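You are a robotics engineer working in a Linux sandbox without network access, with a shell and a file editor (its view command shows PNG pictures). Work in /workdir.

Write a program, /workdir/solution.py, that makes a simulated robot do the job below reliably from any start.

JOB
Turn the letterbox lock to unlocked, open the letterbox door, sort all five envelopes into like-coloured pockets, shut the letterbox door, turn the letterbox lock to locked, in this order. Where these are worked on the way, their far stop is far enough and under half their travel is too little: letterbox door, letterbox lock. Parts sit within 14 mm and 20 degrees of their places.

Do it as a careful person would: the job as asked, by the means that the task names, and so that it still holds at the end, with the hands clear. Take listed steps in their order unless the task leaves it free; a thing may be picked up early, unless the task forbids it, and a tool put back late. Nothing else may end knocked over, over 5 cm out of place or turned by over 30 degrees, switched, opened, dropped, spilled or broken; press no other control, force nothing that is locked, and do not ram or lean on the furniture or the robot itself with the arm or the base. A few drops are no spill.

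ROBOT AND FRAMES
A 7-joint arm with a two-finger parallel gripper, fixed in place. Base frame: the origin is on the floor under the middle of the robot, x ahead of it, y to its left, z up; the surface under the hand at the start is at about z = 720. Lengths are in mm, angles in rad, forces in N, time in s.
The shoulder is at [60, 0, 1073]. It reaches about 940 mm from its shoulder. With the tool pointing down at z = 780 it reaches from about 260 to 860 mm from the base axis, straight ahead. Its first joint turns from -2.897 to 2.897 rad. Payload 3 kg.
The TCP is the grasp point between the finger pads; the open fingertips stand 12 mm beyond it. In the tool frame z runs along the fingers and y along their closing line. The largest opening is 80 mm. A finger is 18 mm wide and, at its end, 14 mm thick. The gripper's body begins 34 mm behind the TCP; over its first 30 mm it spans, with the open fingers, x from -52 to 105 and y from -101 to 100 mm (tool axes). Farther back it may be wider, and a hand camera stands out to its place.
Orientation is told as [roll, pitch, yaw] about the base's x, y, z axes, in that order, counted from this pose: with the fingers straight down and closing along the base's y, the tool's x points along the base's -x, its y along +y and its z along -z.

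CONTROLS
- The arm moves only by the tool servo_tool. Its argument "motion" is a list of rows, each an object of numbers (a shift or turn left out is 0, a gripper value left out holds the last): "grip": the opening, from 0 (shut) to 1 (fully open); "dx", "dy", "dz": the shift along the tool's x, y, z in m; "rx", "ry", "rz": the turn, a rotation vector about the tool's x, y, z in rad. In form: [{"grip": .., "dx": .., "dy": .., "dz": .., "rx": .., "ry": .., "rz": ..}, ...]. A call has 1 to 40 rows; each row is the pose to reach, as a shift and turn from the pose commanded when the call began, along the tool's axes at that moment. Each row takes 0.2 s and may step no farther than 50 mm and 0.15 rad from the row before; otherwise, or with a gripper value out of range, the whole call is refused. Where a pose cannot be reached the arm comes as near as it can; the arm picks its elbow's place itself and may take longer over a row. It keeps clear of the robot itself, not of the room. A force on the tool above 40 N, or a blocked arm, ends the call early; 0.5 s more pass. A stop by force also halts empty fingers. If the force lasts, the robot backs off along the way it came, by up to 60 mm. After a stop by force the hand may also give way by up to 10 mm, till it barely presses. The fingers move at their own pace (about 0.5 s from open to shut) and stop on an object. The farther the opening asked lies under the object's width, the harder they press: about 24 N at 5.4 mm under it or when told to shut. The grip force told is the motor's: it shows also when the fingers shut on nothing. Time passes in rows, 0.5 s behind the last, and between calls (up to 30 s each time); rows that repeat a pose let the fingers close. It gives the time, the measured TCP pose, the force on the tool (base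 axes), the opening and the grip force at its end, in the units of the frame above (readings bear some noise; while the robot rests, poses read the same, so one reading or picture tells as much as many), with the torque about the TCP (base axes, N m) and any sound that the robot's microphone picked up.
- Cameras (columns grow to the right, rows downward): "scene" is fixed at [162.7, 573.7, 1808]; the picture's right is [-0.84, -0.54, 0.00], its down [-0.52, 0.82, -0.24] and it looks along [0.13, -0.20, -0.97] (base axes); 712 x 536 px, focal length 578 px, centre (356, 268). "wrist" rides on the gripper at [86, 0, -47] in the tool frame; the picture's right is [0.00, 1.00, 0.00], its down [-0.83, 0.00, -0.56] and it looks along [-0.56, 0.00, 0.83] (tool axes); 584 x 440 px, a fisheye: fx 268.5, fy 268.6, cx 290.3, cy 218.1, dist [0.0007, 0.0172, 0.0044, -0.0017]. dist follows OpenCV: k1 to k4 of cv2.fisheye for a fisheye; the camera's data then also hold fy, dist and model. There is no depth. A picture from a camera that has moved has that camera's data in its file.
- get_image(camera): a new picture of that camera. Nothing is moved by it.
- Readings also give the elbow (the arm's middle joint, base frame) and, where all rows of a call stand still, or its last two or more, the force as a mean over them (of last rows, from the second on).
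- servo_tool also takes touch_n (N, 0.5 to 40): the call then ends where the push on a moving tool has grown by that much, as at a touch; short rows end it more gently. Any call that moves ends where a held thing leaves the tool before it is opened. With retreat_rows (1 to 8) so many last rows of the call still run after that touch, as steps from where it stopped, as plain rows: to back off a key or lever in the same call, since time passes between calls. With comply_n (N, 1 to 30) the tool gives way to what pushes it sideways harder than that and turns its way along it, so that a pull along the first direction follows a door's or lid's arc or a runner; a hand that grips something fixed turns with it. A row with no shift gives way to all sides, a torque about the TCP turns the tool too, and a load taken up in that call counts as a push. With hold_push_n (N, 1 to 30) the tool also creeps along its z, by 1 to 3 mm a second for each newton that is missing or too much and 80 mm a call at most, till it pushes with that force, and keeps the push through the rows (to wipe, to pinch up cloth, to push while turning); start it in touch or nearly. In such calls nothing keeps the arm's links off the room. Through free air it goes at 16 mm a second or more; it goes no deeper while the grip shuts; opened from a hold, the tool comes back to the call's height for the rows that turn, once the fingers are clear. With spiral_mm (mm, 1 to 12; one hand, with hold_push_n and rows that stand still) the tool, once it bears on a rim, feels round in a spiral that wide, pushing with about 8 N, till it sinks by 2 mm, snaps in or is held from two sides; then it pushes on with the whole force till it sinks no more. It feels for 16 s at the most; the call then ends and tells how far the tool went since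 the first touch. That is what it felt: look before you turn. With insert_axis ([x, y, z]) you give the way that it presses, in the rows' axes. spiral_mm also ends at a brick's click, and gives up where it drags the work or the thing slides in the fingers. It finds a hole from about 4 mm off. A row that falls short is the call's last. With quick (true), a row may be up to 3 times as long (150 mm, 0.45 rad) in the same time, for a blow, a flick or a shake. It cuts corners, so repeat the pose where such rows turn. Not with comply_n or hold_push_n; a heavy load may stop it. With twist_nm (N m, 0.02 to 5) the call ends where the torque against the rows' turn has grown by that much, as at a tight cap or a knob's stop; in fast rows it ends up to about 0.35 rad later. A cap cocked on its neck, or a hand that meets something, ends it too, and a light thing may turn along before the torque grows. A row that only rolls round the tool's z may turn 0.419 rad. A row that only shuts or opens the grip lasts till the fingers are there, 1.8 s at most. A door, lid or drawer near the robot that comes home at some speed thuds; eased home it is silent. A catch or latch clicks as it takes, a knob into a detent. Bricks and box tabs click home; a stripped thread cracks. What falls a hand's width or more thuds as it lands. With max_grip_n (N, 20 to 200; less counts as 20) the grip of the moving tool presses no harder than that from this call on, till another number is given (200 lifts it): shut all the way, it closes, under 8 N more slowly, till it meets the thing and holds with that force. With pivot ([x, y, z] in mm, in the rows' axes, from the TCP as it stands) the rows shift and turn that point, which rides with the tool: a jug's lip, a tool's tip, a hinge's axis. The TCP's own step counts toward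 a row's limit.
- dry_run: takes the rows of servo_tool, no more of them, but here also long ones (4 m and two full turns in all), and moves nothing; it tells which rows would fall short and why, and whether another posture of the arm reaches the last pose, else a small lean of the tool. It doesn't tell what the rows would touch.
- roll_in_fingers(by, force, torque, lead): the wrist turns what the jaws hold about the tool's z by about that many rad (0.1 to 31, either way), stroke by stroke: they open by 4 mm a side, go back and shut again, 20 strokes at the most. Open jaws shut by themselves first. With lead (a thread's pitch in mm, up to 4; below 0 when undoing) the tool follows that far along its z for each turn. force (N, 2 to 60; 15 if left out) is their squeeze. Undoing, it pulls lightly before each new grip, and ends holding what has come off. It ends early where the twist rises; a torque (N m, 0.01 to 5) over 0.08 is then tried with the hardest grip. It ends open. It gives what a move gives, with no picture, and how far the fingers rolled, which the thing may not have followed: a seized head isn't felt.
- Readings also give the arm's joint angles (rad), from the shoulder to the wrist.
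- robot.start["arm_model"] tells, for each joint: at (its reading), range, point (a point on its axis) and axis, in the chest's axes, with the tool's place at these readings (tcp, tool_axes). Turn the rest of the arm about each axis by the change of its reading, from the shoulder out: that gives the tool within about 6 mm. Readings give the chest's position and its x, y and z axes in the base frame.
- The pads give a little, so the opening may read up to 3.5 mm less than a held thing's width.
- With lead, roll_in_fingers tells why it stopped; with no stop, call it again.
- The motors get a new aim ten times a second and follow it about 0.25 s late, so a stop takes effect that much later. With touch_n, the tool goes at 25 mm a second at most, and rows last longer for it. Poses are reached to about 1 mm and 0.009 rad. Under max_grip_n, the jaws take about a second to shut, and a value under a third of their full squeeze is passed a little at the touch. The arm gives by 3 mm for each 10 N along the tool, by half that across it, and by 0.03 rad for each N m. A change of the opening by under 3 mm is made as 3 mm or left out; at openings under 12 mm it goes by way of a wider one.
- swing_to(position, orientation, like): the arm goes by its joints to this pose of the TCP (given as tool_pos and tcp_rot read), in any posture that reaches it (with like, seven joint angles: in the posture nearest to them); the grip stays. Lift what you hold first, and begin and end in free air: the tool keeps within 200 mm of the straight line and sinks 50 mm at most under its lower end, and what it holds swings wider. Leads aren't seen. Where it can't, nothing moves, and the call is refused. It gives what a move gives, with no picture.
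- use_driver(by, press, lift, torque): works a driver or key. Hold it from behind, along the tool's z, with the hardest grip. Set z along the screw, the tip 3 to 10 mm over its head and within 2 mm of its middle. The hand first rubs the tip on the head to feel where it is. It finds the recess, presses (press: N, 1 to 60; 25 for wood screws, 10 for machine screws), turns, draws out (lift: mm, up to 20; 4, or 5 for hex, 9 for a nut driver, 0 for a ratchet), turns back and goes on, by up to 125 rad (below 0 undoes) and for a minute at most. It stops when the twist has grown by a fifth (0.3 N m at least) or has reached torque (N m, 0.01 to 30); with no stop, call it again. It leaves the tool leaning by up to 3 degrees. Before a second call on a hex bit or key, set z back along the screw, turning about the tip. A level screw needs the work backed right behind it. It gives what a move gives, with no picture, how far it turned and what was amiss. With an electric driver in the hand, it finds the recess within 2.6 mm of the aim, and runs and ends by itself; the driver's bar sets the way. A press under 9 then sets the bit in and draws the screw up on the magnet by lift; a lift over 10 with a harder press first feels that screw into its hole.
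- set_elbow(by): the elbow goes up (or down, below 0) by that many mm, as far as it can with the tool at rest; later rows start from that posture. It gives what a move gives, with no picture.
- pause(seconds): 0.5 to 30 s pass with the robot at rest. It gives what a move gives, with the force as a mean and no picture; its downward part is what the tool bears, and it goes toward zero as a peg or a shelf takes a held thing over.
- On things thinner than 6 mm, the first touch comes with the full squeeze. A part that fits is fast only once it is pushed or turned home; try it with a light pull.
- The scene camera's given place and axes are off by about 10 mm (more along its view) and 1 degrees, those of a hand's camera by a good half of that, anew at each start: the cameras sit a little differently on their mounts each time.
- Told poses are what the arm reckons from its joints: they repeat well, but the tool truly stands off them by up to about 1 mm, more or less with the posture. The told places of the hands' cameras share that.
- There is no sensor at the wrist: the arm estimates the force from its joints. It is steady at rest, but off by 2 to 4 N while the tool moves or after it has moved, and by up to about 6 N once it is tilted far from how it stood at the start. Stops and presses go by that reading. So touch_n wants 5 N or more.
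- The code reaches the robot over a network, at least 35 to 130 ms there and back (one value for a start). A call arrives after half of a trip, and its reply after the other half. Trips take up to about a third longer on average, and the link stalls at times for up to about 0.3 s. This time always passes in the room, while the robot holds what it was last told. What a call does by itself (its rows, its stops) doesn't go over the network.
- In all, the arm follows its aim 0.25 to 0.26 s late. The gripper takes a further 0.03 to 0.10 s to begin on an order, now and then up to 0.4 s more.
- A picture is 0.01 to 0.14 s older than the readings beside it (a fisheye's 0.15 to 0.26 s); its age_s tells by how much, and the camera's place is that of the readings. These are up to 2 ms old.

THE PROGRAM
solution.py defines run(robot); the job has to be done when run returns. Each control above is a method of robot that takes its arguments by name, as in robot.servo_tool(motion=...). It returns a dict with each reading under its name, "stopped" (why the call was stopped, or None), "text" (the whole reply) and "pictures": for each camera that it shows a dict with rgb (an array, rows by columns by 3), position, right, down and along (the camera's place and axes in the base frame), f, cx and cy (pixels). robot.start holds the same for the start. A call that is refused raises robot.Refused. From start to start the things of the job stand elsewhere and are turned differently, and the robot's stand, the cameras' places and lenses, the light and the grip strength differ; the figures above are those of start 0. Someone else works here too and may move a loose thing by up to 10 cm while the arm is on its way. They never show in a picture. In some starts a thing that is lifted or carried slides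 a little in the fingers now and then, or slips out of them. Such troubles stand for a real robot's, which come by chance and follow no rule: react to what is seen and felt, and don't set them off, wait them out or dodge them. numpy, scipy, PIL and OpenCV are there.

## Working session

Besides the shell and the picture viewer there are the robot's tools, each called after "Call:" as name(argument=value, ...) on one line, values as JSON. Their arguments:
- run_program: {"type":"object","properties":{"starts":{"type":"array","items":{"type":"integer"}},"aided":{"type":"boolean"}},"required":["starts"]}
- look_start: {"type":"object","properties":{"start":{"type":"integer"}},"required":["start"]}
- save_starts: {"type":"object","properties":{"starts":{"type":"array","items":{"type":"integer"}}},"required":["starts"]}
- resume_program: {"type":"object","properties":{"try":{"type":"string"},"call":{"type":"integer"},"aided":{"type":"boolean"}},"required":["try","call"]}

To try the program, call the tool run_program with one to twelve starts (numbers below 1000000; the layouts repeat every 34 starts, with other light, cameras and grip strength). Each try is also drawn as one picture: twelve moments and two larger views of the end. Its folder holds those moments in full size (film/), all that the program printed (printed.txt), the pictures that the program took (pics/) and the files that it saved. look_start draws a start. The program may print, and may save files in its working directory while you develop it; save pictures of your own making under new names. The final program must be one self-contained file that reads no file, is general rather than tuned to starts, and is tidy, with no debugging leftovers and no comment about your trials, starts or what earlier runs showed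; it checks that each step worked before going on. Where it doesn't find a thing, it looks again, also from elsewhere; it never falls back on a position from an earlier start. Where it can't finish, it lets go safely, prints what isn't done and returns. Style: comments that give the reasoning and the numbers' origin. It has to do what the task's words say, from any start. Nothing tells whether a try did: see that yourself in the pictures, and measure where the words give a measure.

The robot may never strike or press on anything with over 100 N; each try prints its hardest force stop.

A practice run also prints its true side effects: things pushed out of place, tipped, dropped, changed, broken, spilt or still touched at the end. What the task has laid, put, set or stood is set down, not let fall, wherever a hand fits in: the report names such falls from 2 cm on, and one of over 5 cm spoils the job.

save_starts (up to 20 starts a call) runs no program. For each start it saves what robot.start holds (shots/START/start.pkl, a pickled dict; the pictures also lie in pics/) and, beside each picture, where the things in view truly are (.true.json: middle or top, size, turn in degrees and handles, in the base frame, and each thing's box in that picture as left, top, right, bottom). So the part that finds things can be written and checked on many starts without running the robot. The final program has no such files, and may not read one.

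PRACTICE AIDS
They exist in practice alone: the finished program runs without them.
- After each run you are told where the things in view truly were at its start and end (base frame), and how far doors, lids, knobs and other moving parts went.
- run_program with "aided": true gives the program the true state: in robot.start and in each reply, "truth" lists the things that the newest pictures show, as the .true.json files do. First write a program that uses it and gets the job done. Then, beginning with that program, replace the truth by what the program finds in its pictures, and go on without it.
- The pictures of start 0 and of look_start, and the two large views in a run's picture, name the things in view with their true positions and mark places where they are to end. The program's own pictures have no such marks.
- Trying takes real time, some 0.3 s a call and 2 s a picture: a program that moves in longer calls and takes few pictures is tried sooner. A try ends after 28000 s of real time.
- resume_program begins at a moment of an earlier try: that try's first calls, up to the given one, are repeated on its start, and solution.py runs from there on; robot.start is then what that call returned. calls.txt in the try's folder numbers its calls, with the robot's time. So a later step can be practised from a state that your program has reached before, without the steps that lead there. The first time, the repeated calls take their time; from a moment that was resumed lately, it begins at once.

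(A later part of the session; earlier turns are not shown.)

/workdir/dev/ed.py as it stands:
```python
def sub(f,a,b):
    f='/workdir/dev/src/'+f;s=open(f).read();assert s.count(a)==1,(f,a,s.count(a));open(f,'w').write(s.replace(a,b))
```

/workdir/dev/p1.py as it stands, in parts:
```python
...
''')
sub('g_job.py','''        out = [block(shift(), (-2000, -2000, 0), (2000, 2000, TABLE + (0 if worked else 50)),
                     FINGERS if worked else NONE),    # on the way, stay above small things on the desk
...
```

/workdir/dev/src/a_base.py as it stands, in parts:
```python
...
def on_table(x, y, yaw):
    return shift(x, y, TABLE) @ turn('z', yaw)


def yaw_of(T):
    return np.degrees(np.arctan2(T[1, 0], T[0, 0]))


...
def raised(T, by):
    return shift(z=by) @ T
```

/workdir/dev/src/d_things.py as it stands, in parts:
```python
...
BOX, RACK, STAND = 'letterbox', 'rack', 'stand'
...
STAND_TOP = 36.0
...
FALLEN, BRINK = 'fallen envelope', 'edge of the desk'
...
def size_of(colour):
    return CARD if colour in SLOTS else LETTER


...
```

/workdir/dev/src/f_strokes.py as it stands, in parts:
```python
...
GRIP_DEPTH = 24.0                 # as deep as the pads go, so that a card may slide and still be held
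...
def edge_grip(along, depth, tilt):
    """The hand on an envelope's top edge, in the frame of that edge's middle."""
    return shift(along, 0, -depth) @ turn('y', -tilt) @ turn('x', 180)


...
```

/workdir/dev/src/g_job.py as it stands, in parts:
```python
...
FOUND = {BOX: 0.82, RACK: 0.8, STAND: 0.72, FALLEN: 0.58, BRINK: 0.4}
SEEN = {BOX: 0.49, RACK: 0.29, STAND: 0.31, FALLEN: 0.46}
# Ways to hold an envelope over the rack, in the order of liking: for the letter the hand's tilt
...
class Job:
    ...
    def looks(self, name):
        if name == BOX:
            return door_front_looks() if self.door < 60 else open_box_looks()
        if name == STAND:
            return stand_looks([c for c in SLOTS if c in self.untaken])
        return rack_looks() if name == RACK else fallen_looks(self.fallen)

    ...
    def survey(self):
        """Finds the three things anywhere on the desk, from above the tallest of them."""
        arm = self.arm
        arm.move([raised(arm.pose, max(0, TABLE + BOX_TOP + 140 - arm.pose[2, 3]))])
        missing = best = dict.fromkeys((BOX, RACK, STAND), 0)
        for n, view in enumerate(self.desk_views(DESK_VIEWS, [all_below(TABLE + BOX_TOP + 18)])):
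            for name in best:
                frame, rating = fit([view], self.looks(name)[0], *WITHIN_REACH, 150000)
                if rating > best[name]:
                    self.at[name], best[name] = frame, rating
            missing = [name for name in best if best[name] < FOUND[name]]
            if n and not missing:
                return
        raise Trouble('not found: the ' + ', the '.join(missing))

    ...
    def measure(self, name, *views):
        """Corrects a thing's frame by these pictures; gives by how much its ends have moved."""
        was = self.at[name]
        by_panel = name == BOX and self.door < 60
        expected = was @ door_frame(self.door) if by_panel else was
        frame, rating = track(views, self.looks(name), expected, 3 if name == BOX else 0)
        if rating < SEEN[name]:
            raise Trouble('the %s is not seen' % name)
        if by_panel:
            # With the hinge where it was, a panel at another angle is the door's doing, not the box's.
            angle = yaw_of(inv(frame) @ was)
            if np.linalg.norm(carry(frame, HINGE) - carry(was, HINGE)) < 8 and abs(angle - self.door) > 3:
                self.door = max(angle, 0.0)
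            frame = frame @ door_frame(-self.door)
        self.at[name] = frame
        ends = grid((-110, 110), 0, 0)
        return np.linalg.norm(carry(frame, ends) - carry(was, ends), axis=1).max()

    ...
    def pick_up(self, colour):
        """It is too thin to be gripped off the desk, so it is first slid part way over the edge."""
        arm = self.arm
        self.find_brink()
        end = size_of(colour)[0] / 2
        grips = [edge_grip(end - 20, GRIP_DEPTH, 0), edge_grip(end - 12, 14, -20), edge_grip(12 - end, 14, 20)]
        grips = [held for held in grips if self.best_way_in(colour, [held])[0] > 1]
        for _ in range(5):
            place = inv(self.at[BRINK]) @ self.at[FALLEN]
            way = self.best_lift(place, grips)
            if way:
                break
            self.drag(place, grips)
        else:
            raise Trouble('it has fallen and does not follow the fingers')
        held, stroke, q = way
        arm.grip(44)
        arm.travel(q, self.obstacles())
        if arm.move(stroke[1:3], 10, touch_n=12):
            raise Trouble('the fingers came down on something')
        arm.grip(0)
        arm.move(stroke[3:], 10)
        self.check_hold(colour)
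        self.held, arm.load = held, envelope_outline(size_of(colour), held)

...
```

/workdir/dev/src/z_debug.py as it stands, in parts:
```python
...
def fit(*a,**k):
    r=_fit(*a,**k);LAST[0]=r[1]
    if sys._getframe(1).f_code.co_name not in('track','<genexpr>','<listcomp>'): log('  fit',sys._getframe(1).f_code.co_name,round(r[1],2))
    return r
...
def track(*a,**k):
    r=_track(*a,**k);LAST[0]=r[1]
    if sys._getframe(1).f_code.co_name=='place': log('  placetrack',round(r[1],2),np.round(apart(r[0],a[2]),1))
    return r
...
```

```bash
cd /workdir/dev; cat src/f_strokes.py src/c_arm.py; cat xinj.py; cat xb.sh; cat mkres2.py
```

```text
# ------------------------------------------------------------------ strokes of the hand

AJAR = 30.0                       # so far open, the door's top edge is clear of the box
GRIP_DEPTH = 24.0                 # as deep as the pads go, so that a card may slide and still be held
SLANTS = (45, 51, 38, 56, 32)     # of the fingers to the key's axis


def key_grip(slant, angle):
    """The hand on the key's bow. A level hand would strain the wrist, so it comes slantwise in the
    bow's plane, and stands 7 mm off the bow's middle to keep the fingers' corners off the door."""
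    stand_off = 7 + 0.8 * max(0, slant - 51)
    return turn('y', angle, KEY) @ hand((KEY[0], KEY[1] - stand_off, KEY[2]), -slant, 0, -90)


def key_stroke(slant, start, end, out=0.0):
    """Turns the key, which stands this far out of the lock. It is overturned by its play and then
    eased back, so that nothing is wound up when the fingers let go. All the while the hand leans
    inward a little: the cam only passes behind the frame if the door is quite shut, and at
    'locked' the least pull draws the key."""
    angles = [*np.linspace(start, end + np.sign(end - start) * KEY_PLAY, 18), end]
    presses = np.linspace(2, 3.5, 19) if end < start else np.full(19, 0.7)
    grips = [shift(y=y) @ key_grip(slant, a) for y, a in zip([-out, *presses], [start, *angles])]
    return [drawn_back(grips[0], 70)] + grips + [drawn_back(grips[-1], 60)]


def pull_stroke(slant, door, key):
    """Pulls the door ajar by the key, which stays in the lock while that is unlocked."""
    arc = [door_frame(a) @ key_grip(slant, key) for a in np.linspace(door, AJAR, 8)]
    return [drawn_back(arc[0], 70)] + arc + [drawn_back(arc[-1], 60)]


def push_stroke(start, end, flip, tilt):
    """Swings the door with the shut fingers against its top edge. They come down 9 degrees behind
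    it. Tilt leans the hand about the edge that touches, where the arm can't reach upright. It
    fades out toward AJAR, at a rate that keeps the camera 8 mm off the box's roof."""
    edge, side, lead = ((70, -36, 256), -27, -9) if end > start else ((70, -50, 278), -59, 9)

    def at(angle):
        return (door_frame(angle) @ turn('x', -np.clip((angle - AJAR) / 2, 0, tilt), edge)
                @ shift(70, side, 268) @ turn('z', 90 + flip) @ turn('x', 180))

    arc = [at(a) for a in np.linspace(start + lead, end, 24)]
    off = at(end + lead / 4)
    return [drawn_back(arc[0], 70)] + arc + [off, drawn_back(off, 70)]


# The gripper's body is wider than the doorway, so the letter can't be gripped where it stands.
# One open finger slides it to the left by its edge, hooks it with the step behind its pad and
# pulls it over. The poses (position, yaw, pitch, roll) are those that leave the most room, 4 mm
# or more, between the outlines of the hand and the box.
SLIDE = [((73.3, -17.3, 99.0), -26, 38, -98), ((48.1, -15.8, 99.4), -22, 42, -85),
         ((31.8, -15.6, 102.0), -16, 47, -75), ((18.6, -16.0, 107.1), -8, 51, -66)]
HOOK = [((21.9, -9.3, 99.4), -2, 52, -63), ((14.7, -9.9, 99.7), 4, 52, -60)]
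PULL = [((13.5, -33.0, 104.1), 6, 43, -59), ((13.1, -55.3, 103.4), 10, 36, -57),
        ((2.7, -63.9, 103.9), 16, 36, -49), ((-8.4, -73.1, 104.5), 23, 36, -40),
        ((-10.6, -82.9, 104.0), 28, 36, -34), ((-8.5, -89.5, 101.3), 32, 36, -33)]
UNHOOK = [((14.6, -116.6, 121.0), 34, 36, -33), ((46.3, -163.5, 162.2), 34, 36, -33)]


def hook_stroke():
    """Its parts with their paces. The pull is brisk, or the letter creeps off the pad."""
    slide, hook, pull, unhook = ([hand(*row) for row in rows] for rows in (SLIDE, HOOK, PULL, UNHOOK))
    way_in = [shift(-8) @ drawn_back(slide[0], 130), shift(-6) @ drawn_back(slide[0], 16)]
    return [(way_in, 10), ([drawn_back(slide[0], 12)] + slide, 4), (hook, 4), (pull, 8), (unhook[:1], 5),
            (unhook[1:], 10)]


# The hand in the letter's frame, 11 mm in from both edges of its top right corner.
PINCH = shift(-11, -11, 0) @ turn('z', 62) @ turn('y', -90) @ turn('z', -90)
# The way out past the door's edge and over the sill: the hand's shift, the letter's slew and lean.
WITHDRAW = [((15, -10, 2), 34, 48), ((30, -20, 4), 33, 44), ((34, -36, 8), 25, 37),
            ((38, -55, 14), 14, 31), ((40, -80, 18), 6, 30), ((40, -105, 34), 6, 32)]


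def pinch_stroke(letter, end):
    """The way to the tipped letter's corner, and the way out with it. In line with the letter the
    hand would meet the box's roof, so it comes 33 degrees off and the paper bends."""
    at = turn('z', -2, letter[:3, 3]) @ letter @ shift(0, -7, 1) @ turn('x', 33) @ shift(z=-2) @ PINCH
    way_out = [letter_frame(at[:3, 3] + by, slew, lean) @ shift(11, 11, 0) @ PINCH
               for by, slew, lean in WITHDRAW + [(end, 6, 32)]]
    return [shift(5, -15) @ drawn_back(at, 80), drawn_back(at, 35), at], way_out


def edge_grip(along, depth, tilt):
    """The hand on an envelope's top edge, in the frame of that edge's middle."""
    return shift(along, 0, -depth) @ turn('y', -tilt) @ turn('x', 180)


def draw_stroke(card, held):
    """Down onto a card as it leans, and out with it. It is set upright about the middle of its slot
    first, because at its lean it jams there and lifts the stand. The fingers are thicker higher
    up, so they only go deep once nearly shut, or they would push the next card over."""
    up = CARD_TOP - CARD_PIVOT
    upright = shift(*carry(card, -up * Z)) @ turn('z', yaw_of(card)) @ shift(z=up) @ held
    at = drawn_back(card @ held, GRIP_DEPTH - 6)
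    return [drawn_back(at, 140), drawn_back(at, 30), at, between(card @ held, upright, 0.3), upright,
            raised(upright, 40), raised(upright, 150)]


def tipping_stroke(card):
    """Tips a card over to the stand's +y by dragging its top edge with a shut finger's tip, which
    stands 12 mm beyond the TCP. The arm gives enough to press 2.5 mm too low."""
    at = shift(*card[:3, 3]) @ turn('z', yaw_of(card)) @ shift(0, 5, 12 - 2.5) @ turn('x', 180)
    over = at @ shift(y=-15)
    return [raised(at, 100), raised(at, 12), at, over, raised(over, 100)]


def letter_grip(tilt):
    """PINCH, with the letter lying on a long edge, is a tilt of 62. On the way out of the box the
    letter creeps about 2 mm along."""
    return edge_grip(9 - LETTER[0] / 2, 11, tilt)


def envelope_outline(size, held):
    return carry(inv(held) @ turn('x', 90), outline(-size[0] / 2, size[0] / 2, -size[1], 0))


def steepening_stroke(tilt):
    """Rests the letter's far corner on the frame's origin and turns the hand upright about the
    pads. The letter starts dipped by 12 degrees, so that only this corner touches."""
    def at(u):
        return (shift(-5 * u, 0, 3 * u) @ turn('y', 12 * (1 - u)) @ shift(-LETTER[0] / 2, 0, LETTER[1])
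                @ letter_grip(62 + (tilt - 62) * u))

    turning = [at(u) for u in np.linspace(0, 1, 8)]
    return [raised(turning[0], 130)] + turning + [raised(turning[-1], 130)]


def pocket_stroke(colour, held, flip, lean, short):
    """Puts an envelope into its pocket. It goes in along its own plane, so that it may have slid
    down in the fingers, and leans as it will rest, so that the hand clears the others. Short keeps
    its near end that much off the floor, where the hand has no room lower down.
    The pocket is only 8 mm longer than the letter. So the letter's far corner dips in first, well
    short of the pocket's end, and goes up to that end; then the near corner follows."""
    length, height = size_of(colour)

    def at(forward, sunk, dip):
        middle = max(sunk, 0) / 2    # leaning about this point, it keeps off both walls alike
        plane = shift(0, POCKET_Y[colour], POCKET_RIM[colour] - middle) @ turn('x', -lean) @ turn('z', flip)
        foot = plane @ shift(forward, 0, middle - sunk) @ turn('y', dip, (length / 2, 0, 0))
        return foot @ shift(z=height) @ held

    back, ahead, dip = (0, 0, 0) if colour in SLOTS else (-12, (POCKET_LENGTH - length) / 2 - 1, 8)
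    deepest = min(POCKET_DEPTH + 2, (POCKET_WIDTH - 3) / np.tan(np.radians(abs(lean))))
    down = at(-short / 8, deepest, np.degrees(short / length))
    return [at(back, -86, dip), at(back, -30, dip), at(back, 14, dip), at(ahead, 14, dip), at(ahead, 14, 0),
            at(0, 22, 0), down, drawn_back(down, 120)]


def dragging_stroke(start, goal, yaw):
    """Slides an envelope between two places, given in the frame of the desk's edge, with both
    fingertips: they grip paper better than the desk does. They press 20 mm inward of its middle."""
    end = shift(*goal[:3, 3] + (0, 20, 13)) @ turn('z', yaw) @ turn('x', 180)
    begin = start @ inv(goal) @ end
    return np.array([raised(begin, 130), begin, end, raised(end, 130)])


def lifting_strokes(colour, place, held):
    """The ways for a level hand to come down beside the desk and take an envelope by its faces,
    with this grip, at a corner that sticks out by enough for the fingers."""
    long_edge = shift(0, -size_of(colour)[1] / 2, 1) @ turn('x', 90)
    grips = [place @ turn('z', a) @ long_edge @ turn('z', b) @ held for a in (0, 180) for b in (0, 180)]
    return [[raised(drawn_back(T, 60), 190), drawn_back(T, 60), T, raised(T, 190)]
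            for T in grips if T[1, 3] < -30]


# ------------------------------------------------------------------ driving the arm

TOOL_AT_REST = np.diag([-1.0, 1, -1])    # the tool's axes when tcp_rot reads zero


class Arm:
    """Drives the arm in true poses, that is with the offsets of its joints allowed for."""

    def __init__(self, robot):
        self.robot = robot
        self.reply = robot.start
        self.offsets = np.zeros(7)
        self.ordered = self.told    # the pose last commanded: servo rows count from there
        self.load = ()              # outline of what the fingers hold, in the tool's frame
        self.rng = np.random.default_rng(0)

    @property
    def joints(self):
        return np.array(self.reply['joint angles'])

    @property
    def opening(self):
        return self.reply['opening']

    @property
    def told(self):
        T = shift(*self.reply['tool_pos'])
        T[:3, :3] = Rotation.from_euler('xyz', self.reply['tcp_rot']).as_matrix() @ TOOL_AT_REST
        return T

    @property
    def error(self):
        return arm_error(self.joints, self.offsets)[0]

    @property
    def pose(self):
        return self.error @ self.ordered

    def move(self, poses, step=25, **options):
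        """Runs straight from pose to pose at step mm a row. Gives True if a touch that was asked
        for with touch_n ended the move; any other stop or shortfall is trouble."""
        todo = subdivide([self.pose] + list(poses), step, min(7.5, 0.5 * step + 0.5))
        for first in range(0, len(todo), 40):
            q, rows = self.joints[None], []
            for T in todo[first:first + 40]:
                q = np.vstack([solve_joints(T, q, 5, 0)[0], q])[:1]    # about where the joints will be
                goal = inv(arm_error(q, self.offsets)[0]) @ T
                D = inv(self.ordered) @ goal
                values = [*D[:3, 3] / 1000, *Rotation.from_matrix(D[:3, :3]).as_rotvec()]
                rows.append(dict(zip(('dx', 'dy', 'dz', 'rx', 'ry', 'rz'), map(float, values))))
            self.reply = self.robot.servo_tool(motion=rows, **options)
            distance, angle = apart(goal, self.told)
            if self.reply['stopped'] or distance > 6 or angle > 3:
                if self.halted() and 'touch_n' in options:
                    return True
                raise Trouble('the arm stopped short: %s' % (self.reply['stopped'] or 'out of reach'))
            self.ordered = goal
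        return False

    def halted(self):
        """Takes stock after a call that did not get there. Gives the robot's reason, if any."""
        self.ordered = self.told
        if 'left the tool' in (self.reply['stopped'] or ''):
            self.load = ()
            raise Trouble('it slipped out of the fingers')
        return self.reply['stopped']

    def grip(self, opening):
        self.reply = self.robot.servo_tool(motion=[{'grip': opening / 80}] * 4)
        if self.reply['stopped']:
            raise Trouble('the fingers stopped short: %s' % self.halted())

    def travel(self, goal, obstacles):
        """Goes to a posture. swing_to picks its own way, so it is given short hops."""
        for attempt in range(6):
            last = self.joints
            hops = []
            for via in find_route(last, goal, obstacles, self.load, self.rng, direct=attempt < 2):
                hops += list(np.linspace(last, via, int(np.abs(via - last).max() / 0.6) + 2)[1:])
                last = via
            if all(self.swing(q) for q in hops):
                return
        raise Trouble('the arm does not take the posture asked for')

    def swing(self, q):
        """Gives whether the arm got into this posture."""
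        T = link_frames(q)[0, HAND]
        angles = Rotation.from_matrix(T[:3, :3] @ TOOL_AT_REST).as_euler('xyz')
        try:
            self.reply = self.robot.swing_to(position=T[:3, 3].tolist(), orientation=angles.tolist(),
                                             like=q.tolist())
        except self.robot.Refused:
            return False
        if self.reply['stopped']:
            raise Trouble('the arm stopped short: %s' % self.halted())
        self.ordered = T if apart(T, self.told)[0] < 4 else self.told
        return np.abs(q - self.joints).max() < 0.3

    def choose(self, paths, obstacles, enough):
        """Of paths that would all do, given in the order of liking, the best one's merit and
        index and the posture to start it in (None if the arm can run none of them)."""
        best = (0, None, None)
        for i, path in enumerate(paths):
            merit, q = best_posture(path, obstacles, self.joints, self.load)
            if merit - 0.03 * i > best[0]:
                best = (merit - 0.03 * i, i, q)
            if merit > enough:
                break
        return best

# ---- practice only: lets an envelope go in a swing, to rehearse picking it up
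_sw=Arm.swing;DROP={'brown'};CUR=[None]
_dl=Job.deliver
def dl(s,c): CUR[0]=c;return _dl(s,c)
Job.deliver=dl
def sw(s,q):
    r=_sw(s,q)
    if len(s.load) and CUR[0] in DROP and int(abs(s.joints).sum()*1000)%5==0:
        DROP.discard(CUR[0]);s.grip(40);s.robot.pause(seconds=2);s.grip(0);s.load=();s.robot.get_image(camera='scene')
        log('DROPPED',CUR[0],s.pose[:3,3],[TRUTH[CUR[0]+' envelope'].get(k) for k in('centre','yaw','tilt')]);raise Trouble('it slipped out of the fingers')
    return r
Arm.swing=sw
#!/bin/bash
cd /workdir/dev; ./build.sh debug; cat xh.py $1 >> ../solution.py
"""mkres2.py 'code' RUN:N ... : like mkres, for several runs, told apart by the joints at the resume"""
exec(open('lib.py').read())
import re
S=[]
for a in sys.argv[2:]:
    r,n=a.split(':');p=load(glob.glob(f'/workdir/runs/{r}/v{int(n):02d}_*.pkl')[0]);v=View(p,p['q'])
    L=open(f'/workdir/runs/{r}/log.txt').read();offs=np.radians(np.array(re.findall(r'offs\[(.*?)\]',L)[-1].split(),float)/10)
    mount=inv(arm_error(p['q'],offs)[0]@v.told)@p['pose']
    S.append(dict(f=float(p['f']),mount=mount.tolist(),offs=offs.tolist(),at={k:v.tolist() for k,v in p['at'].items() if k in(BOX,RACK,STAND)},door=float(p['door']),untaken=p['untaken'],side=p['side']))
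open('xa.py','w').write(f'''
def run(robot):
    f=robot.get_image(camera='wrist')['pictures']['wrist']['f'];s=min({S},key=lambda s:abs(s['f']-f))
    j=Job(Spy(robot));j.mount=np.array(s['mount']);j.arm.offsets=np.array(s['offs']);j.at={{k:np.array(v) for k,v in s['at'].items()}}
    j.door=s['door'];j.key=90;j.untaken=s['untaken'];j.in_rack=[c for c in POCKETS if c not in j.untaken];j.side=s['side']
'''+''.join('    '+l+'\n' for l in sys.argv[1].split('\n')))
```

```bash
cd /workdir/dev; cp -r src src_old14pre; PYTHONPATH=. python - <<'E'
from ed import sub
sub('g_job.py',"""        frame, rating = track(views, self.looks(name), expected, 3 if name == BOX else 0)
        if rating < SEEN[name]:""","""        frame, rating = track(views, self.looks(name), expected, 3 if name == BOX else 0)
        if name == FALLEN:    # it may lie as high as the stand, or lean on something
            frame, rating = fit(views, self.looks(name)[1], raised(frame, STAND_TOP / 2),
                                (30, 30, 20, 20, 20, 6), 30000)
            frame = on_table(*frame[:2, 3], yaw_of(frame))
        if rating < SEEN[name]:""")
sub('g_job.py',"STAND: 0.31, FALLEN: 0.46}","STAND: 0.31, FALLEN: 0.62}")
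sub('g_job.py',"""        missing = best = dict.fromkeys((BOX, RACK, STAND), 0)
""","""        best = dict.fromkeys((BOX, RACK, STAND), 0)
        missing = list(best)
""")
sub('g_job.py',"""        end = size_of(colour)[0] / 2
        grips = [edge_grip(end - 20, GRIP_DEPTH, 0), edge_grip(end - 12, 14, -20), edge_grip(12 - end, 14, 20)]
""","""        # By a corner, since that is what sticks out; only such grips as will do at the rack.
        end = size_of(colour)[0] / 2
        grips = [edge_grip(end - 20, GRIP_DEPTH, 0), edge_grip(end - 12, 14, -20),
                 edge_grip(12 - end, 14, 20)]
""")
E
awk 'length>110{print FILENAME": "FNR": "length}' src/[a-g]*.py; grep -n "PEDESTAL" -B3 -A3 src/b_plan.py; cat src/z_debug.py | head -90; cat xh.py
```

```text
31-    + [(FINGERS, 0, y, z, r) for y in (-48, -16, 16, 48) for z, r in ((0, 14), (-22, 18))])
32-
33-POLE = (-170, 180)    # where the scene camera's pole stands on the robot's own pedestal
34:PEDESTAL = (-215, -145, 0), (180, 240, 740)
35-ROOM = 1010           # the wall and the desk's lamp are a metre or more from the base
36-CEILING = 1600        # the scene camera hangs above this
37-


# ---------------- debug wrapper (practice only)
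import pickle,sys,time,traceback
TRUTH={};N=[0];J=[None]
np.set_printoptions(precision=1,suppress=True,linewidth=200)
def log(*a): print(*a,file=open('log.txt','a'))
def _upd(r):
    tr=r.get('truth')
    if tr:
        for t in (tr['things'] if isinstance(tr,dict) else tr): TRUTH[t['name']]=t
def caller(k=2):
    return '.'.join(f.name for f in traceback.extract_stack() if f.name not in('caller','attempt','run','w','_look','<module>','<lambda>','_run','sort','find_things') and 'solution' in f.filename)
def state():
    t=TRUTH;b=t.get('letterbox',{})
    return f"t{J[0].arm.reply['time_s']:.0f} op{J[0].arm.opening} box{b.get('centre')} {b.get('yaw')} {b.get('tilt')} door {t.get('letterbox door',{}).get('now')} lock {t.get('letterbox lock',{}).get('now')}"
class Spy:
    def __init__(s,r): s.r=r;s.start=r.start;s.Refused=r.Refused;_upd(r.start)
    def __getattr__(s,n):
        def f(**k):
            try: r=getattr(s.r,n)(**k)
            except s.r.Refused as e: log('REFUSED',n,str(e)[:150]);raise
            _upd(r)
            if r.get('stopped'): log('STOP',caller(),r['stopped'][:100],r.get('wrist_force'),r.get('tool_pos'))
            if r.get('sound'): log('SOUND',caller(),r['sound'])
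            if n=='get_image': s.pic=dict(r['pictures'][k['camera']])
            return r
        return f
_lk=Job.look
def _look(s):
    v=_lk(s);p=s.robot.pic;tag=caller().replace('.','-').replace('_','');im=p.pop('rgb');n=f'v{N[0]:02d}_{tag}_wrist';N[0]+=1
    p.update(T=s.arm.told,q=s.arm.joints,opening=s.arm.opening,truth=dict(TRUTH),pose=v.pose,at=dict(s.at),hand=s.arm.pose,door=s.door,untaken=list(s.untaken),side=s.side)
    cv2.imwrite(n+'.png',im[...,::-1]);pickle.dump(p,open(n+'.pkl','wb'));log('look',n[:-6],state());return v
Job.look=_look
LAST=[0]
_fit=fit
def fit(*a,**k):
    r=_fit(*a,**k);LAST[0]=r[1]
    if sys._getframe(1).f_code.co_name not in('track','<genexpr>','<listcomp>'): log('  fit',sys._getframe(1).f_code.co_name,round(r[1],2))
    return r
_track=track
def track(*a,**k):
    r=_track(*a,**k);LAST[0]=r[1]
    if sys._getframe(1).f_code.co_name=='place': log('  placetrack',round(r[1],2),np.round(apart(r[0],a[2]),1))
    return r
def terr(s,name):
    b=TRUTH.get({BOX:'letterbox',RACK:'sorting rack',STAND:'letter stand',FALLEN:f'{s.fallen} envelope'}.get(name))
    if not b or name not in s.at: return ''
    D=inv(on_table(*b['centre'][:2],b['yaw']))@s.at[name];return f'err{D[:3,3]} {yaw_of(D):.1f}'
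def lerr(s):
    e=TRUTH.get('brown envelope')
    if not e: return ''
    return f"corner{s.letter[:3,3]} err{(inv(s.at[BOX]@s.letter@shift(-60,-115))@[*e['centre'],1])[:3]} tilt {e['tilt']} lean {np.degrees(np.arcsin(-s.letter[2,2])):.1f} slew {np.degrees(np.arctan2(-s.letter[0,2],-s.letter[1,2])):.1f}"
def wrap(name,after):
    f=getattr(Job,name)
    def w(s,*a,**k):
        try: r=f(s,*a,**k)
        except Trouble as e:
            if not getattr(e,'said',0): e.said=1;log('TROUBLE',caller(),name,e,round(LAST[0],2))
            raise
        if after: log('  '+name,after(s,r,*a))
        return r
    setattr(Job,name,w)
wrap('measure',lambda s,r,n,*a:f'{n} q{LAST[0]:.2f} moved {r:.1f} {terr(s,n)} door {s.door:.1f}')
wrap('survey',lambda s,r:[terr(s,n) for n in s.at])
wrap('calibrate',lambda s,r:f'{terr(s,BOX)} mount{s.mount[:3,3]} offs{np.degrees(s.arm.offsets)*10}')
wrap('see_key',lambda s,r:f'out {s.key_out:.1f} key {s.key:.1f}')
wrap('see_letter',lambda s,r,*a:f'{r} {lerr(s)}')
wrap('work_key',lambda s,r,*a:state());wrap('swing_door',lambda s,r,*a:state());wrap('choose_side',lambda s,r:s.side)
wrap('enter',lambda s,r,*a:f'{caller()} {r}')
wrap('find_fallen',lambda s,r,*a:f"{r} {terr(s,FALLEN)} {[TRUTH.get(a[0]+' envelope',{}).get(k) for k in('centre','yaw','tilt')]}")
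wrap('find_brink',lambda s,r:f'd {-inv(s.at[BRINK])[:2,3]} yaw {yaw_of(s.at[BRINK]):.1f}')
wrap('drag',lambda s,r,p,g:f'from {p[:2,3]} {yaw_of(p):.0f} to {(inv(s.at[BRINK])@s.at[FALLEN])[:2,3]} {yaw_of(inv(s.at[BRINK])@s.at[FALLEN]):.0f}')
wrap('pick_up',lambda s,r,*a:f'held {s.held[:3,3]} op {s.arm.opening}')
for n in 'set_lock open_door take_card take_letter steepen_grip place sort part_cards locate confirm check_hold back_off put_down'.split(): wrap(n,None)
_bw=Job.best_way_in
def bw(s,*a):
    r=_bw(s,*a)
    if sys._getframe(1).f_code.co_name not in('take_card','choose_side'): log('  way',a[0],round(r[0],1),r[1:])
    return r
Job.best_way_in=bw
_in=Job.__init__
def init(s,robot): J[0]=s;_in(s,robot)
Job.__init__=init
_run=run
def run(robot):
    t=time.process_time();_run(Spy(robot));log('END',state(),'cpu',round(time.process_time()-t))
# ---- experiment harness (appended after z_debug)
def setup(robot,door=0,untaken=(),in_rack=('red','purple','brown')):
    r=Spy(robot);j=Job(r);r.get_image(camera='scene')
    for n,k in((BOX,'letterbox'),(RACK,'sorting rack'),(STAND,'letter stand')):
        if k in TRUTH: j.at[n]=on_table(*TRUTH[k]['centre'][:2],TRUTH[k]['yaw'])
    j.door=door;j.untaken=list(untaken);j.in_rack=list(in_rack);j.side=-1
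    return j
NP=[0]
def snap(j,tag,*names):
    p=j.robot.get_image(camera='wrist')['pictures']['wrist'];cv2.imwrite(f'x{NP[0]:02d}.png',p['rgb'][...,::-1]);NP[0]+=1
    print(tag,[(TRUTH[n]['centre'],TRUTH[n].get('yaw'),TRUTH[n].get('tilt')) for n in names],'op',j.arm.opening,'F',j.arm.reply.get('wrist_force'))
def goto(j,path,*worked):
    m,i,q=j.arm.choose(path,j.obstacles(*worked),9);print('merit',round(m,1),i);j.arm.travel(q,j.obstacles());return path[i]
def rows(j,poses,grips=None,**o):
    arm=j.arm;R=[]
    for i,T in enumerate(poses):
        D=inv(arm.ordered)@T;r=dict(zip(('dx','dy','dz','rx','ry','rz'),map(float,[*D[:3,3]/1000,*Rotation.from_matrix(D[:3,:3]).as_rotvec()])))
        if grips is not None: r['grip']=float(grips[i])/80
        R.append(r)
    arm.reply=j.robot.servo_tool(motion=R,**o)
    if arm.reply['stopped']: print('STOP',arm.reply['stopped'][:70]);arm.ordered=arm.told
    else: arm.ordered=poses[-1]
def pad(y,z,tilt,op): return shift(0,y,z)@turn('x',tilt+180)@shift(0,-op/2,-12)
def cardf(j,E,flip=0):
    j.robot.get_image(camera='wrist');return on_table(*TRUTH[E]['centre'][:2],TRUTH[E]['yaw']+flip)@shift(y=55)
def st(j,tag,F,E):
    j.arm.reply=j.robot.pause(seconds=.5)
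    p=j.robot.get_image(camera='wrist')['pictures']['wrist'];cv2.imwrite(f'x{NP[0]:02d}.png',p['rgb'][...,::-1]);NP[0]+=1
    t=TRUTH[E];print(tag,(inv(F)@[*t['centre'],1])[:3].round(),t['tilt'],t['yaw'],'op',j.arm.opening,'F',j.arm.reply['wrist_force'],'dz %.1f'%(j.arm.told[2,3]-j.arm.ordered[2,3]))
def home(j,door=112):
    j.at.update({BOX:on_table(404,589,-35),RACK:on_table(594,335,137),STAND:on_table(544,95,-54)})
```

```bash
cd /workdir/dev; cat src/b_plan.py; python mkres2.py "j.in_rack.remove('brown');print(j.attempt(j.sort,'brown'))" 059_start51:41 059_start59:40; ./xb.sh xa.py; ls ../runs | tail -20
```

```text
# ------------------------------------------------------------------ arm model and planning

# Link lengths and twists (a, d, sign of alpha) that reproduce robot.start['arm_model'], with the
# signs and zeros of its joint readings.
LINKS = ((0, 333, 0), (0, 0, -1), (0, 316, 1), (82.5, 0, 1), (-82.5, 384, -1), (0, 0, 1), (88, 0, 1))
JOINT_SIGN = np.array([1, 1, 1, -1, 1, -1, 1.0])
JOINT_ZERO = np.array([0, 0, 0, 0, 0, np.pi, np.pi / 4])
LOWER = np.array([-2.862, -1.727, -2.862, 0.105, -2.862, -0.575, -3.647])
UPPER = np.array([2.862, 1.727, 2.862, 3.036, 2.862, 3.124, 2.076])
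ARM_FOOT = shift(60, 0, 740)
FLANGE_TO_TCP = shift(z=207) @ turn('z', 135)
FLANGE, HAND, FINGERS, NONE = 7, 8, 9, 10    # parts of the robot, numbered on from the links

# Balls that cover the robot's outline as the scene camera shows it: link, x, y, z, radius.
BALLS = np.array(
    [(0, 0, 0, 60, 95), (0, -70, 0, 50, 80), (1, 0, -80, 0, 60), (1, 0, -30, 0, 60),
     (1, 0, 0, -120, 60), (1, 0, 0, -170, 60), (2, 0, 0, 30, 60), (2, 0, 0, 80, 60),
     (2, 0, -120, 0, 60), (2, 0, -170, 0, 60), (3, 0, 0, -60, 55), (3, 0, 0, -100, 60),
     (3, 80, 60, 0, 55), (3, 80, 20, 0, 55), (4, 0, 0, 20, 55), (4, 0, 0, 60, 55),
     (4, -80, 95, 0, 60), (4, -80, 60, 0, 55), (5, 0, 55, 0, 55), (5, 0, 80, 0, 50),
     (5, 0, 0, -220, 60), (5, 0, 45, -175, 50), (5, 0, 75, -135, 38), (5, 0, 88, -95, 36),
     (5, 0, 92, -55, 38), (6, 0, 0, 0, 52), (6, 45, 10, 0, 50), (6, 88, 35, 0, 50),
     (6, 88, -15, 0, 48), (7, 0, 0, 70, 46), (7, 25, 45, 82, 25), (7, 45, 25, 82, 25),
     (7, 42, 62, 85, 22), (7, 62, 42, 85, 22)]
    + [(HAND, 0, y, -53, 21) for y in np.linspace(-84, 84, 9)]           # gripper body, front
    + [(HAND, 0, y, -88, 30) for y in np.linspace(-74, 74, 7)]           # gripper body, rear
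    + [(HAND, x, y, z, 13) for x, z in ((93, -54), (103, -68), (86, -68)) for y in (-5, 5)]
    + [(HAND, 58, 0, -86, 14), (HAND, -36, 0, -60, 22)]                  # camera arm, side box
    + [(FINGERS, 0, y, z, r) for y in (-48, -16, 16, 48) for z, r in ((0, 14), (-22, 18))])

POLE = (-170, 180)    # where the scene camera's pole stands on the robot's own pedestal
PEDESTAL = (-215, -145, 0), (180, 240, 740)
ROOM = 1010           # the wall and the desk's lamp are a metre or more from the base
CEILING = 1600        # the scene camera hangs above this


def link_frames(q):
    """For each posture (row of q) the frames of the foot, the seven links and the tool."""
    angle = np.atleast_2d(q) * JOINT_SIGN + JOINT_ZERO
    c, s = np.cos(angle), np.sin(angle)
    F = np.empty((len(angle), 9, 4, 4))
    F[:, 0] = ARM_FOOT
    A = np.zeros((len(angle), 4, 4))
    A[:, 3, 3] = 1
    for i, (a, d, sin_a) in enumerate(LINKS):
        cos_a = 1 - abs(sin_a)
        A[:, 0, 0], A[:, 0, 1], A[:, 0, 3] = c[:, i], -s[:, i], a
        A[:, 1, 0], A[:, 1, 1], A[:, 1, 2:] = s[:, i] * cos_a, c[:, i] * cos_a, (-sin_a, -sin_a * d)
        A[:, 2, 0], A[:, 2, 1], A[:, 2, 2:] = s[:, i] * sin_a, c[:, i] * sin_a, (cos_a, cos_a * d)
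        F[:, i + 1] = F[:, i] @ A
    F[:, HAND] = F[:, 7] @ FLANGE_TO_TCP
    return F


def jacobian(F):
    """With 300 mm weighed like one radian."""
    axes = F[:, 1:8, :3, 2] * JOINT_SIGN[:, None]
    levers = F[:, HAND:, :3, 3] - F[:, 1:8, :3, 3]
    return np.concatenate([np.cross(axes, levers) / 300, axes], 2).transpose(0, 2, 1)


def solve_joints(T, q, rounds, margin):
    """Moves each posture to the pose T by the least joint motion, as the robot's own servo does.
    Gives the postures that got there and their indices."""
    for i in range(rounds + 1):
        F = link_frames(q)
        spin = Rotation.from_matrix(T[:3, :3] @ F[:, HAND, :3, :3].transpose(0, 2, 1)).as_rotvec()
        error = np.c_[(T[:3, 3] - F[:, HAND, :3, 3]) / 300, spin]
        size = np.linalg.norm(error, axis=1)
        if i == rounds or size.max() < 1e-3:
            break
        J = jacobian(F)
        Jt = J.transpose(0, 2, 1)
        damping = (1e-4 + 0.03 * size[:, None, None] ** 2) * np.eye(6)
        dq = (Jt @ np.linalg.solve(J @ Jt + damping, error[..., None]))[..., 0]
        dq *= 0.5 / np.maximum(np.abs(dq).max(1, keepdims=True), 0.5)
        q = np.clip(q + dq, LOWER + margin, UPPER - margin)
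    good = np.flatnonzero(size < 4e-3)
    return q[good], good


def block(frame, low, high, near=NONE):
    """An obstacle. The robot's parts from number near on may come close to it, to work there."""
    low, high = np.array(low, float), np.array(high, float)
    return frame @ shift(*(low + high) / 2), (high - low) / 2, near


def all_below(z, near=NONE):
    return block(shift(), (-2000, -2000, 0), (2000, 2000, z), near)


def distance_to(obstacle, points):
    frame, half, _ = obstacle
    d = np.abs((points - frame[:3, 3]) @ frame[:3, :3]) - half
    return np.linalg.norm(np.maximum(d, 0), axis=-1) + np.minimum(d.max(-1), 0)


def clearance(q, obstacles, load=()):
    """For each posture, the gaps to the room, to each obstacle and to the robot itself.
    The load is points in the tool's frame that outline what the hand holds."""
    balls = np.vstack([BALLS] + [(FINGERS, *point, 4) for point in load])
    link, radius = balls[:, 0].astype(int), balls[:, 4]
    F = link_frames(q)[:, np.minimum(link, HAND)]
    P = np.einsum('nsij,sj->nsi', F[..., :3, :3], balls[:, 1:4]) + F[..., :3, 3]
    moving = link >= 3
    gaps = [(np.minimum.reduce([ROOM - np.hypot(P[..., 0], P[..., 1]), CEILING - P[..., 2],
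                                np.linalg.norm(P[..., :2] - POLE, axis=2) - 35]) - radius)[:, moving]]
    for obstacle in obstacles:
        part = moving & (link < obstacle[2])
        gaps.append(distance_to(obstacle, P[:, part]) - radius[part])
    forearm = (link == 4) | (link == 5) & (balls[:, 3] < 0)
    for a, b, spare in ((link <= 2, link >= 5, -15), (forearm, link >= HAND, 10)):
        d = np.linalg.norm(P[:, a, None] - P[:, None, b], axis=3) - radius[a, None] - radius[b]
        gaps.append(d.min(2) + spare)
    return np.transpose([g.min(1) for g in gaps])


def best_posture(path, obstacles, now, load=()):
    """The posture at the path's first pose from which the servo runs the whole path best: clear
    of everything, off the joint limits and off singular postures. Gives its merit and the posture.
    A merit of about 3.5 or more means room to spare in all three; below 0 it is not to be used."""
    rng = np.random.default_rng(0)
    heading = np.arctan2(path[0][1, 3], path[0][0, 3] - ARM_FOOT[0, 3])
    upright = np.array([heading, 0.3, 0, 1.9, 0, 0.9, -0.8])
    seeds = np.vstack([now, upright + rng.normal(0, 1, (40, 7)) * [.2, .2, .2, .2, .2, .2, 1.5],
                       upright + rng.normal(0, 1, (240, 7)) * [.8, .4, 1.1, .4, 1.8, .6, 1.7]])
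    q, _ = solve_joints(path[0], np.clip(seeds, LOWER, UPPER), 35, 0.15)
    q = q[np.unique((q / 0.1).round(), axis=0, return_index=True)[1]]
    runs = q[:, None]
    for T in subdivide(path, 30, 6):
        if not len(runs):
            break
        q, good = solve_joints(T, runs[:, -1], 8, 0.04)
        smooth = np.abs(q - runs[good, -1]).max(1) < 0.4
        runs = np.concatenate([runs[good], q[:, None]], 1)[smooth]
    if not len(runs):
        return -np.inf, None
    each = runs.reshape(-1, 7)
    gap = clearance(each, obstacles, load).reshape(len(runs), -1).min(1)
    margin = np.minimum(runs - LOWER, UPPER - runs).min((1, 2))
    agility = np.linalg.svd(jacobian(link_frames(each)), compute_uv=False)[:, -1]
    agility = agility.reshape(len(runs), -1).min(1)
    merit = (2 * np.sqrt(np.clip(gap / 40, 0, 1)) + 1.5 * np.sqrt(np.minimum(margin / 0.4, 1))
             + np.minimum(agility / 0.2, 1) + np.where(gap < 2, gap - 10, 0)
             - 0.06 * np.linalg.norm(runs[:, 0] - now, axis=1)
             - 0.06 * np.linalg.norm(runs[:, 0] - upright, axis=1))
    return merit.max(), runs[merit.argmax(), 0]


def find_route(a, b, obstacles, load, rng, room=35.0, direct=True):
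    """Postures to go through, on straight lines in joint space, to get from a to b."""
    def gaps(q):
        """swing_to refuses a nearly straight elbow (0.47 rad), so that counts as an obstacle."""
        q = np.atleast_2d(q)
        return np.c_[clearance(q, obstacles, load), 100 * (q[:, 3] - 0.65)]

    at_ends = gaps([a, b])

    def advance(u, v):
        """How far from u toward v the way is free. Near an end of the route that has less room
        than is wanted, it is enough to be gaining on that."""
        q = np.linspace(u, v, int(np.abs(v - u).max() / 0.04) + 2)
        gained = [gap - 3 + room * np.abs(q - end).max(1, keepdims=True)
                  for end, gap in zip((a, b), at_ends)]
        tight = np.flatnonzero((gaps(q) < np.minimum(np.minimum(*gained), room)).any(1))
        return q[max(tight[0] - 2, 0)] if len(tight) else v

    def grow(tree, toward):
        """Extends the tree toward a posture. Only roomy postures are kept to grow on from."""
        way = min(tree, key=lambda way: np.linalg.norm(way[-1] - toward) * rng.uniform(1, 1.5))
        way = way + [advance(way[-1], toward)]
        if gaps(way[-1]).min() > room + 10:
            tree.append(way)
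        return way

    def escape(end):
        """Small steps from an end of the route that each gain as much room as they can."""
        tree = [[end]]
        for _ in range(10):
            here = tree[-1][-1]
            steps = np.clip(here + rng.normal(0, 0.1, (150, 7)), LOWER + 0.03, UPPER - 0.03)
            step = steps[gaps(steps).min(1).argmax()]
            if advance(here, step) is step:
                tree.append(tree[-1] + [step])
        return tree

    if direct and advance(a, b) is b:
        return [b]
    # One tree grows from each end toward random postures, ever farther afield, till they meet.
    trees = escape(a), escape(b)
    for i in range(200):
        aims = a + (b - a) * rng.uniform() + rng.normal(0, min(0.2 + i / 50, 1.2), (10, 7))
        aims = np.clip(aims, LOWER + 0.15, UPPER - 0.15)
        one = grow(trees[i % 2], aims[gaps(aims).min(1).argmax()])
        other = grow(trees[1 - i % 2], one[-1])
        if other[-1] is one[-1]:
            way = (one + other[-2::-1])[::1 - i % 2 * 2]
            route = [a]
            while len(way) > 1:    # leave out the corners that are not needed
                last = len(way) - 1 if direct or len(route) > 1 else len(way) - 2
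                far = next((k for k in range(last, 1, -1) if advance(way[0], way[k]) is way[k]), 1)
                way = way[far:]
                route.append(way[0])
            return route[1:]
    if room > 15:
        return find_route(a, b, obstacles, load, rng, room - 12, direct)
    raise Trouble('no free way for the arm')


def arm_error(q, offsets):
    """What takes the told pose of the hand to the true one, if the joints' zeros are off."""
    return link_frames(q + offsets)[:, HAND] @ inv(link_frames(q)[:, HAND])
057_start60
057_start62
057_start66
058_start41
058_start47
058_start54
058_start56
058_start60
058_start62
059_start41
059_start43
059_start45
059_start49
059_start51
059_start53
059_start59
059_start63
060_start45
061_start51
062_start59
```

Call:
resume_program(try="059_start51", call=328, aided=true)

```text
start 51: the program ran to its end; ended at 646 s after 51 calls; force stops 0; side effects: none; picture: runs/063_start51/film.png
truly, at the start (base frame, mm): letterbox door middle [358.0, 677.0, 858.0], turned to 0.0 degrees (shut 0.0, open 112.0); sorting rack middle [622.0, 440.0, 776.0], turned -62.0 degrees; red envelope middle [470.0, 266.0, 781.0], turned -13.0 degrees; purple envelope middle [455.0, 203.0, 781.0], turned -13.0 degrees; orange envelope middle [477.0, 297.0, 781.0], turned -13.0 degrees; teal envelope middle [462.0, 235.0, 781.0], turned -13.0 degrees; black key middle [375.0, 620.0, 863.0], turned 25.0 degrees; letterbox middle [398.0, 696.0, 866.0], turned -65.0 degrees; letter stand middle [465.0, 247.0, 738.0], turned -13.0 degrees
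truly, at the end (base frame, mm): letterbox lock middle [177.0, 743.0, 855.0], turned to 87.7 degrees (shut 0.0, open 90.0); letterbox door middle [236.0, 752.0, 858.0], turned to 111.8 degrees (shut 0.0, open 112.0); sorting rack middle [622.0, 440.0, 776.0], turned -62.0 degrees; brown envelope middle [569.0, 412.0, 791.0], turned -62.0 degrees; red envelope middle [598.0, 427.0, 797.0], turned -62.0 degrees; purple envelope middle [626.0, 444.0, 807.0], turned -62.0 degrees; orange envelope middle [654.0, 459.0, 817.0], turned -62.0 degrees; teal envelope middle [682.0, 475.0, 827.0], turned -62.0 degrees; rubber stamp middle [707.0, 191.0, 759.0], turned -57.0 degrees; letter stand middle [465.0, 248.0, 738.0], turned -13.0 degrees; letterbox middle [398.0, 697.0, 866.0], turned -65.0 degrees; ink pad middle [841.0, 170.0, 728.0], turned -41.0 degrees
truly, parts that move: letterbox door turns from 0 (shut) to 112 (open) degrees: 0 at the start, 0 to 111.8 on the way, 111.8 at the end; letterbox lock turns from 0 (shut) to 90 (open) degrees: 87.7 at the start, 87.7 to 87.7 on the way, 87.7 at the end
None
```

Call:
resume_program(try="059_start59", call=330, aided=true)

```text
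start 59: the program ran to its end; ended at 804 s after 128 calls; force stops 0; side effects: letter on the floor; letter is still touched; picture: runs/064_start59/film.png
truly, at the start (base frame, mm): letterbox lock middle [527.0, 535.0, 863.0], turned to 0.0 degrees (shut 0.0, open 90.0); letterbox door middle [466.0, 564.0, 858.0], turned to 0.0 degrees (shut 0.0, open 112.0); sorting rack middle [679.0, 372.0, 776.0], turned -166.0 degrees; red envelope middle [536.0, 158.0, 781.0], turned -56.0 degrees; purple envelope middle [483.0, 123.0, 781.0], turned -56.0 degrees; orange envelope middle [562.0, 176.0, 781.0], turned -56.0 degrees; teal envelope middle [509.0, 141.0, 781.0], turned -56.0 degrees; letter stand middle [520.0, 148.0, 738.0], turned -56.0 degrees; rubber stamp middle [778.0, 121.0, 759.0], turned -57.0 degrees
truly, at the end (base frame, mm): letterbox lock middle [279.0, 516.0, 855.0], turned to 89.2 degrees (shut 0.0, open 90.0); letterbox door middle [323.0, 557.0, 858.0], turned to 111.9 degrees (shut 0.0, open 112.0); sorting rack middle [679.0, 372.0, 776.0], turned -166.0 degrees; brown envelope middle [215.0, 16.0, 79.0], turned 34.0 degrees; red envelope middle [669.0, 388.0, 796.0], turned -166.0 degrees; purple envelope middle [678.0, 357.0, 806.0], turned -166.0 degrees; orange envelope middle [691.0, 327.0, 816.0], turned -166.0 degrees; teal envelope middle [698.0, 296.0, 826.0], turned -166.0 degrees; letter stand middle [467.0, 36.0, 738.0], turned -76.0 degrees; rubber stamp middle [778.0, 121.0, 759.0], turned -57.0 degrees
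truly, parts that move: letterbox lock turns from 0 (shut) to 90 (open) degrees: 0 at the start, 0 to 89.2 on the way, 89.2 at the end; letterbox door turns from 0 (shut) to 112 (open) degrees: 0 at the start, 0 to 111.9 on the way, 111.9 at the end
the arm stopped short: out of reach
```

```bash
cd /workdir/runs; cat 064_start59/log.txt | cut -c1-230; grep -n "DROPPED" -A12 059_start59/log.txt | cut -c1-200
```

```text
look v00_findfallen-bareviews-deskviews t544 op12.0 boxNone None None door 111.9 lock 89.2
  fit find_fallen 0.71
look v01_findfallen-viewsof t551 op80.0 box[488.0, 601.0, 866.0] -32.0 0 door 111.9 lock 89.2
  fit measure 0.68
  measure fallen envelope q0.68 moved 34.7 err[ 98.3 -68.6   0. ] -17.6 door 112.0
  find_fallen True err[ 98.3 -68.6   0. ] -17.6 [[483.0, 258.0, 756.0], -38.0, 1]
look v02_pickup-findbrink-bareviews-deskviews t556 op80.0 box[488.0, 601.0, 866.0] -32.0 0 door 111.9 lock 89.2
  fit find_brink 0.81
  find_brink d [-390.7  325.5] yaw -45.3
  way brown 3.6 (0, (0, -12.5, 0))
  way brown 3.8 (0, (0, -12.5, 0))
  way brown 3.6 (0, (180, -12.5, 0))
STOP pick_up.drag.move.f stopped in row 26: the force on the tool changed by as much as was asked; the commanded pose now lie [1.1, -0.6, 3.1] [526.9, 161.9, 768.9]
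look v03_pickup-drag-locate-viewsof t592 op80.0 box[488.0, 601.0, 866.0] -32.0 0 door 111.9 lock 89.2
  fit measure 0.7
  measure fallen envelope q0.70 moved 150.6 err[47.2 86.3  0. ] -1.6 door 112.0
  drag from [653.5 143.6] -10 to [653.6 137.2] -11
STOP pick_up.drag.move.f stopped in row 26: the force on the tool changed by as much as was asked; the commanded pose now lie [1.2, 0.1, 2.4] [522.9, 157.2, 768.6]
look v04_pickup-drag-locate-viewsof t617 op79.6 box[488.0, 601.0, 866.0] -32.0 0 door 111.9 lock 89.2
  fit measure 0.69
  measure fallen envelope q0.69 moved 31.1 err[ 30.9 107.3   0. ] 11.4 door 112.0
  drag from [653.6 137.2] -11 to [690.  44.] -35
STOP pick_up.drag.move.f stopped in row 26: the force on the tool changed by as much as was asked; the commanded pose now lie [-3.2, 1.4, 11.2] [488.8, 60.2, 768.2]
TROUBLE pick_up drag the arm stopped short: out of reach 0.69
look v05_findfallen-bareviews-deskviews t636 op30.5 box[488.0, 601.0, 866.0] -32.0 0 door 111.9 lock 89.2
  fit find_fallen 0.87
look v06_findfallen-viewsof t644 op79.8 box[488.0, 601.0, 866.0] -32.0 0 door 111.9 lock 89.2
  fit measure 0.79
  measure fallen envelope q0.79 moved 43.6 err[ 219.9 -122.5    0. ] -110.0 door 112.0
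  find_fallen True err[ 219.9 -122.5    0. ] -110.0 [[208.0, 16.0, 82.0], 35.0, 140]
look v07_pickup-findbrink-bareviews-deskviews t650 op79.8 box[488.0, 601.0, 866.0] -32.0 0 door 111.9 lock 89.2
  fit find_brink 0.65
  find_brink d [-393.2  322.8] yaw -45.7
  way brown 3.7 (0, (0, -12.5, 0))
  way brown 3.4 (0, (0, -10, 0))
  way brown 3.7 (0, (180, -12.5, 0))
look v08_pickup-checkhold t689 op0.0 box[488.0, 601.0, 866.0] -32.0 0 door 111.9 lock 89.2
  fit check_hold 0.3
TROUBLE pick_up check_hold it is not in the fingers 0.3
look v09_findfallen-bareviews-deskviews t704 op12.0 box[488.0, 601.0, 866.0] -32.0 0 door 111.9 lock 89.2
  fit find_fallen 0.88
look v10_findfallen-viewsof t711 op79.9 box[488.0, 601.0, 866.0] -32.0 0 door 111.9 lock 89.2
  fit measure 0.8
  measure fallen envelope q0.80 moved 19.4 err[ 227.1 -124.9    0. ] -103.4 door 112.0
  find_fallen True err[ 227.1 -124.9    0. ] -103.4 [[211.0, 16.0, 81.0], 35.0, 140]
look v11_pickup-findbrink-bareviews-deskviews t716 op79.9 box[488.0, 601.0, 866.0] -32.0 0 door 111.9 lock 89.2
  fit find_brink 0.65
  find_brink d [-390.8  323.6] yaw -45.5
  way brown 3.7 (0, (0, -12.5, 0))
  way brown 3.4 (0, (0, -10, 0))
  way brown 3.7 (0, (180, -12.5, 0))
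look v12_pickup-checkhold t755 op0.0 box[488.0, 601.0, 866.0] -32.0 0 door 111.9 lock 89.2
  fit check_hold 0.44
TROUBLE pick_up check_hold it is not in the fingers 0.44
look v13_findfallen-bareviews-deskviews t770 op12.0 box[488.0, 601.0, 866.0] -32.0 0 door 111.9 lock 89.2
  fit find_fallen 0.9
look v14_findfallen-viewsof t777 op80.0 box[488.0, 601.0, 866.0] -32.0 0 door 111.9 lock 89.2
  fit measure 0.87
  measure fallen envelope q0.87 moved 19.9 err[ 239.2 -118.5    0. ] -98.3 door 112.0
  find_fallen True err[ 239.2 -118.5    0. ] -98.3 [[214.0, 16.0, 79.0], 35.0, 141]
look v15_pickup-findbrink-bareviews-deskviews t782 op80.0 box[488.0, 601.0, 866.0] -32.0 0 door 111.9 lock 89.2
  fit find_brink 0.67
  find_brink d [-389.1  324.2] yaw -45.3
  way brown 3.7 (0, (0, -12.5, 0))
  way brown 3.4 (0, (0, -10, 0))
  way brown 3.7 (0, (180, -12.5, 0))
STOP pick_up.drag.move.f stopped in row 26: the force on the tool changed by as much as was asked; the commanded pose now lie [-0.9, -0.4, 2.6] [488.9, 73.3, 768.4]
TROUBLE pick_up drag the arm stopped short: out of reach 0.67
137:DROPPED brown [ 386.3  243.4 1038.3] [[483.0, 258.0, 756.0], -38.0, 1]
138-TROUBLE dl.deliver steepen_grip it slipped out of the fingers 0.76
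139-look v40_findfallen-bareviews-deskviews t542 op12.0 box[488.0, 601.0, 866.0] -32.0 0 door 111.9 lock 89.2
140-  fit find_fallen 0.66
141-look v41_findfallen-viewsof t549 op80.0 box[488.0, 601.0, 866.0] -32.0 0 door 111.9 lock 89.2
142-  measure fallen envelope q0.49 moved 32.1 err[-25.1   6.6   0. ] 0.6 door 112.0
143-  find_fallen True err[-25.1   6.6   0. ] 0.6 [[483.0, 258.0, 756.0], -38.0, 1]
144-look v42_pickup-findbrink-bareviews-deskviews t553 op80.0 box[488.0, 601.0, 866.0] -32.0 0 door 111.9 lock 89.2
145-  fit find_brink 0.81
146-  find_brink d [-404.2  328.1] yaw -45.1
147-  way brown 0 (None, None)
148-  way brown 1.8 (0, (0, 7, 32))
149-  way brown 2.5 (0, (180, 7, 32))
```

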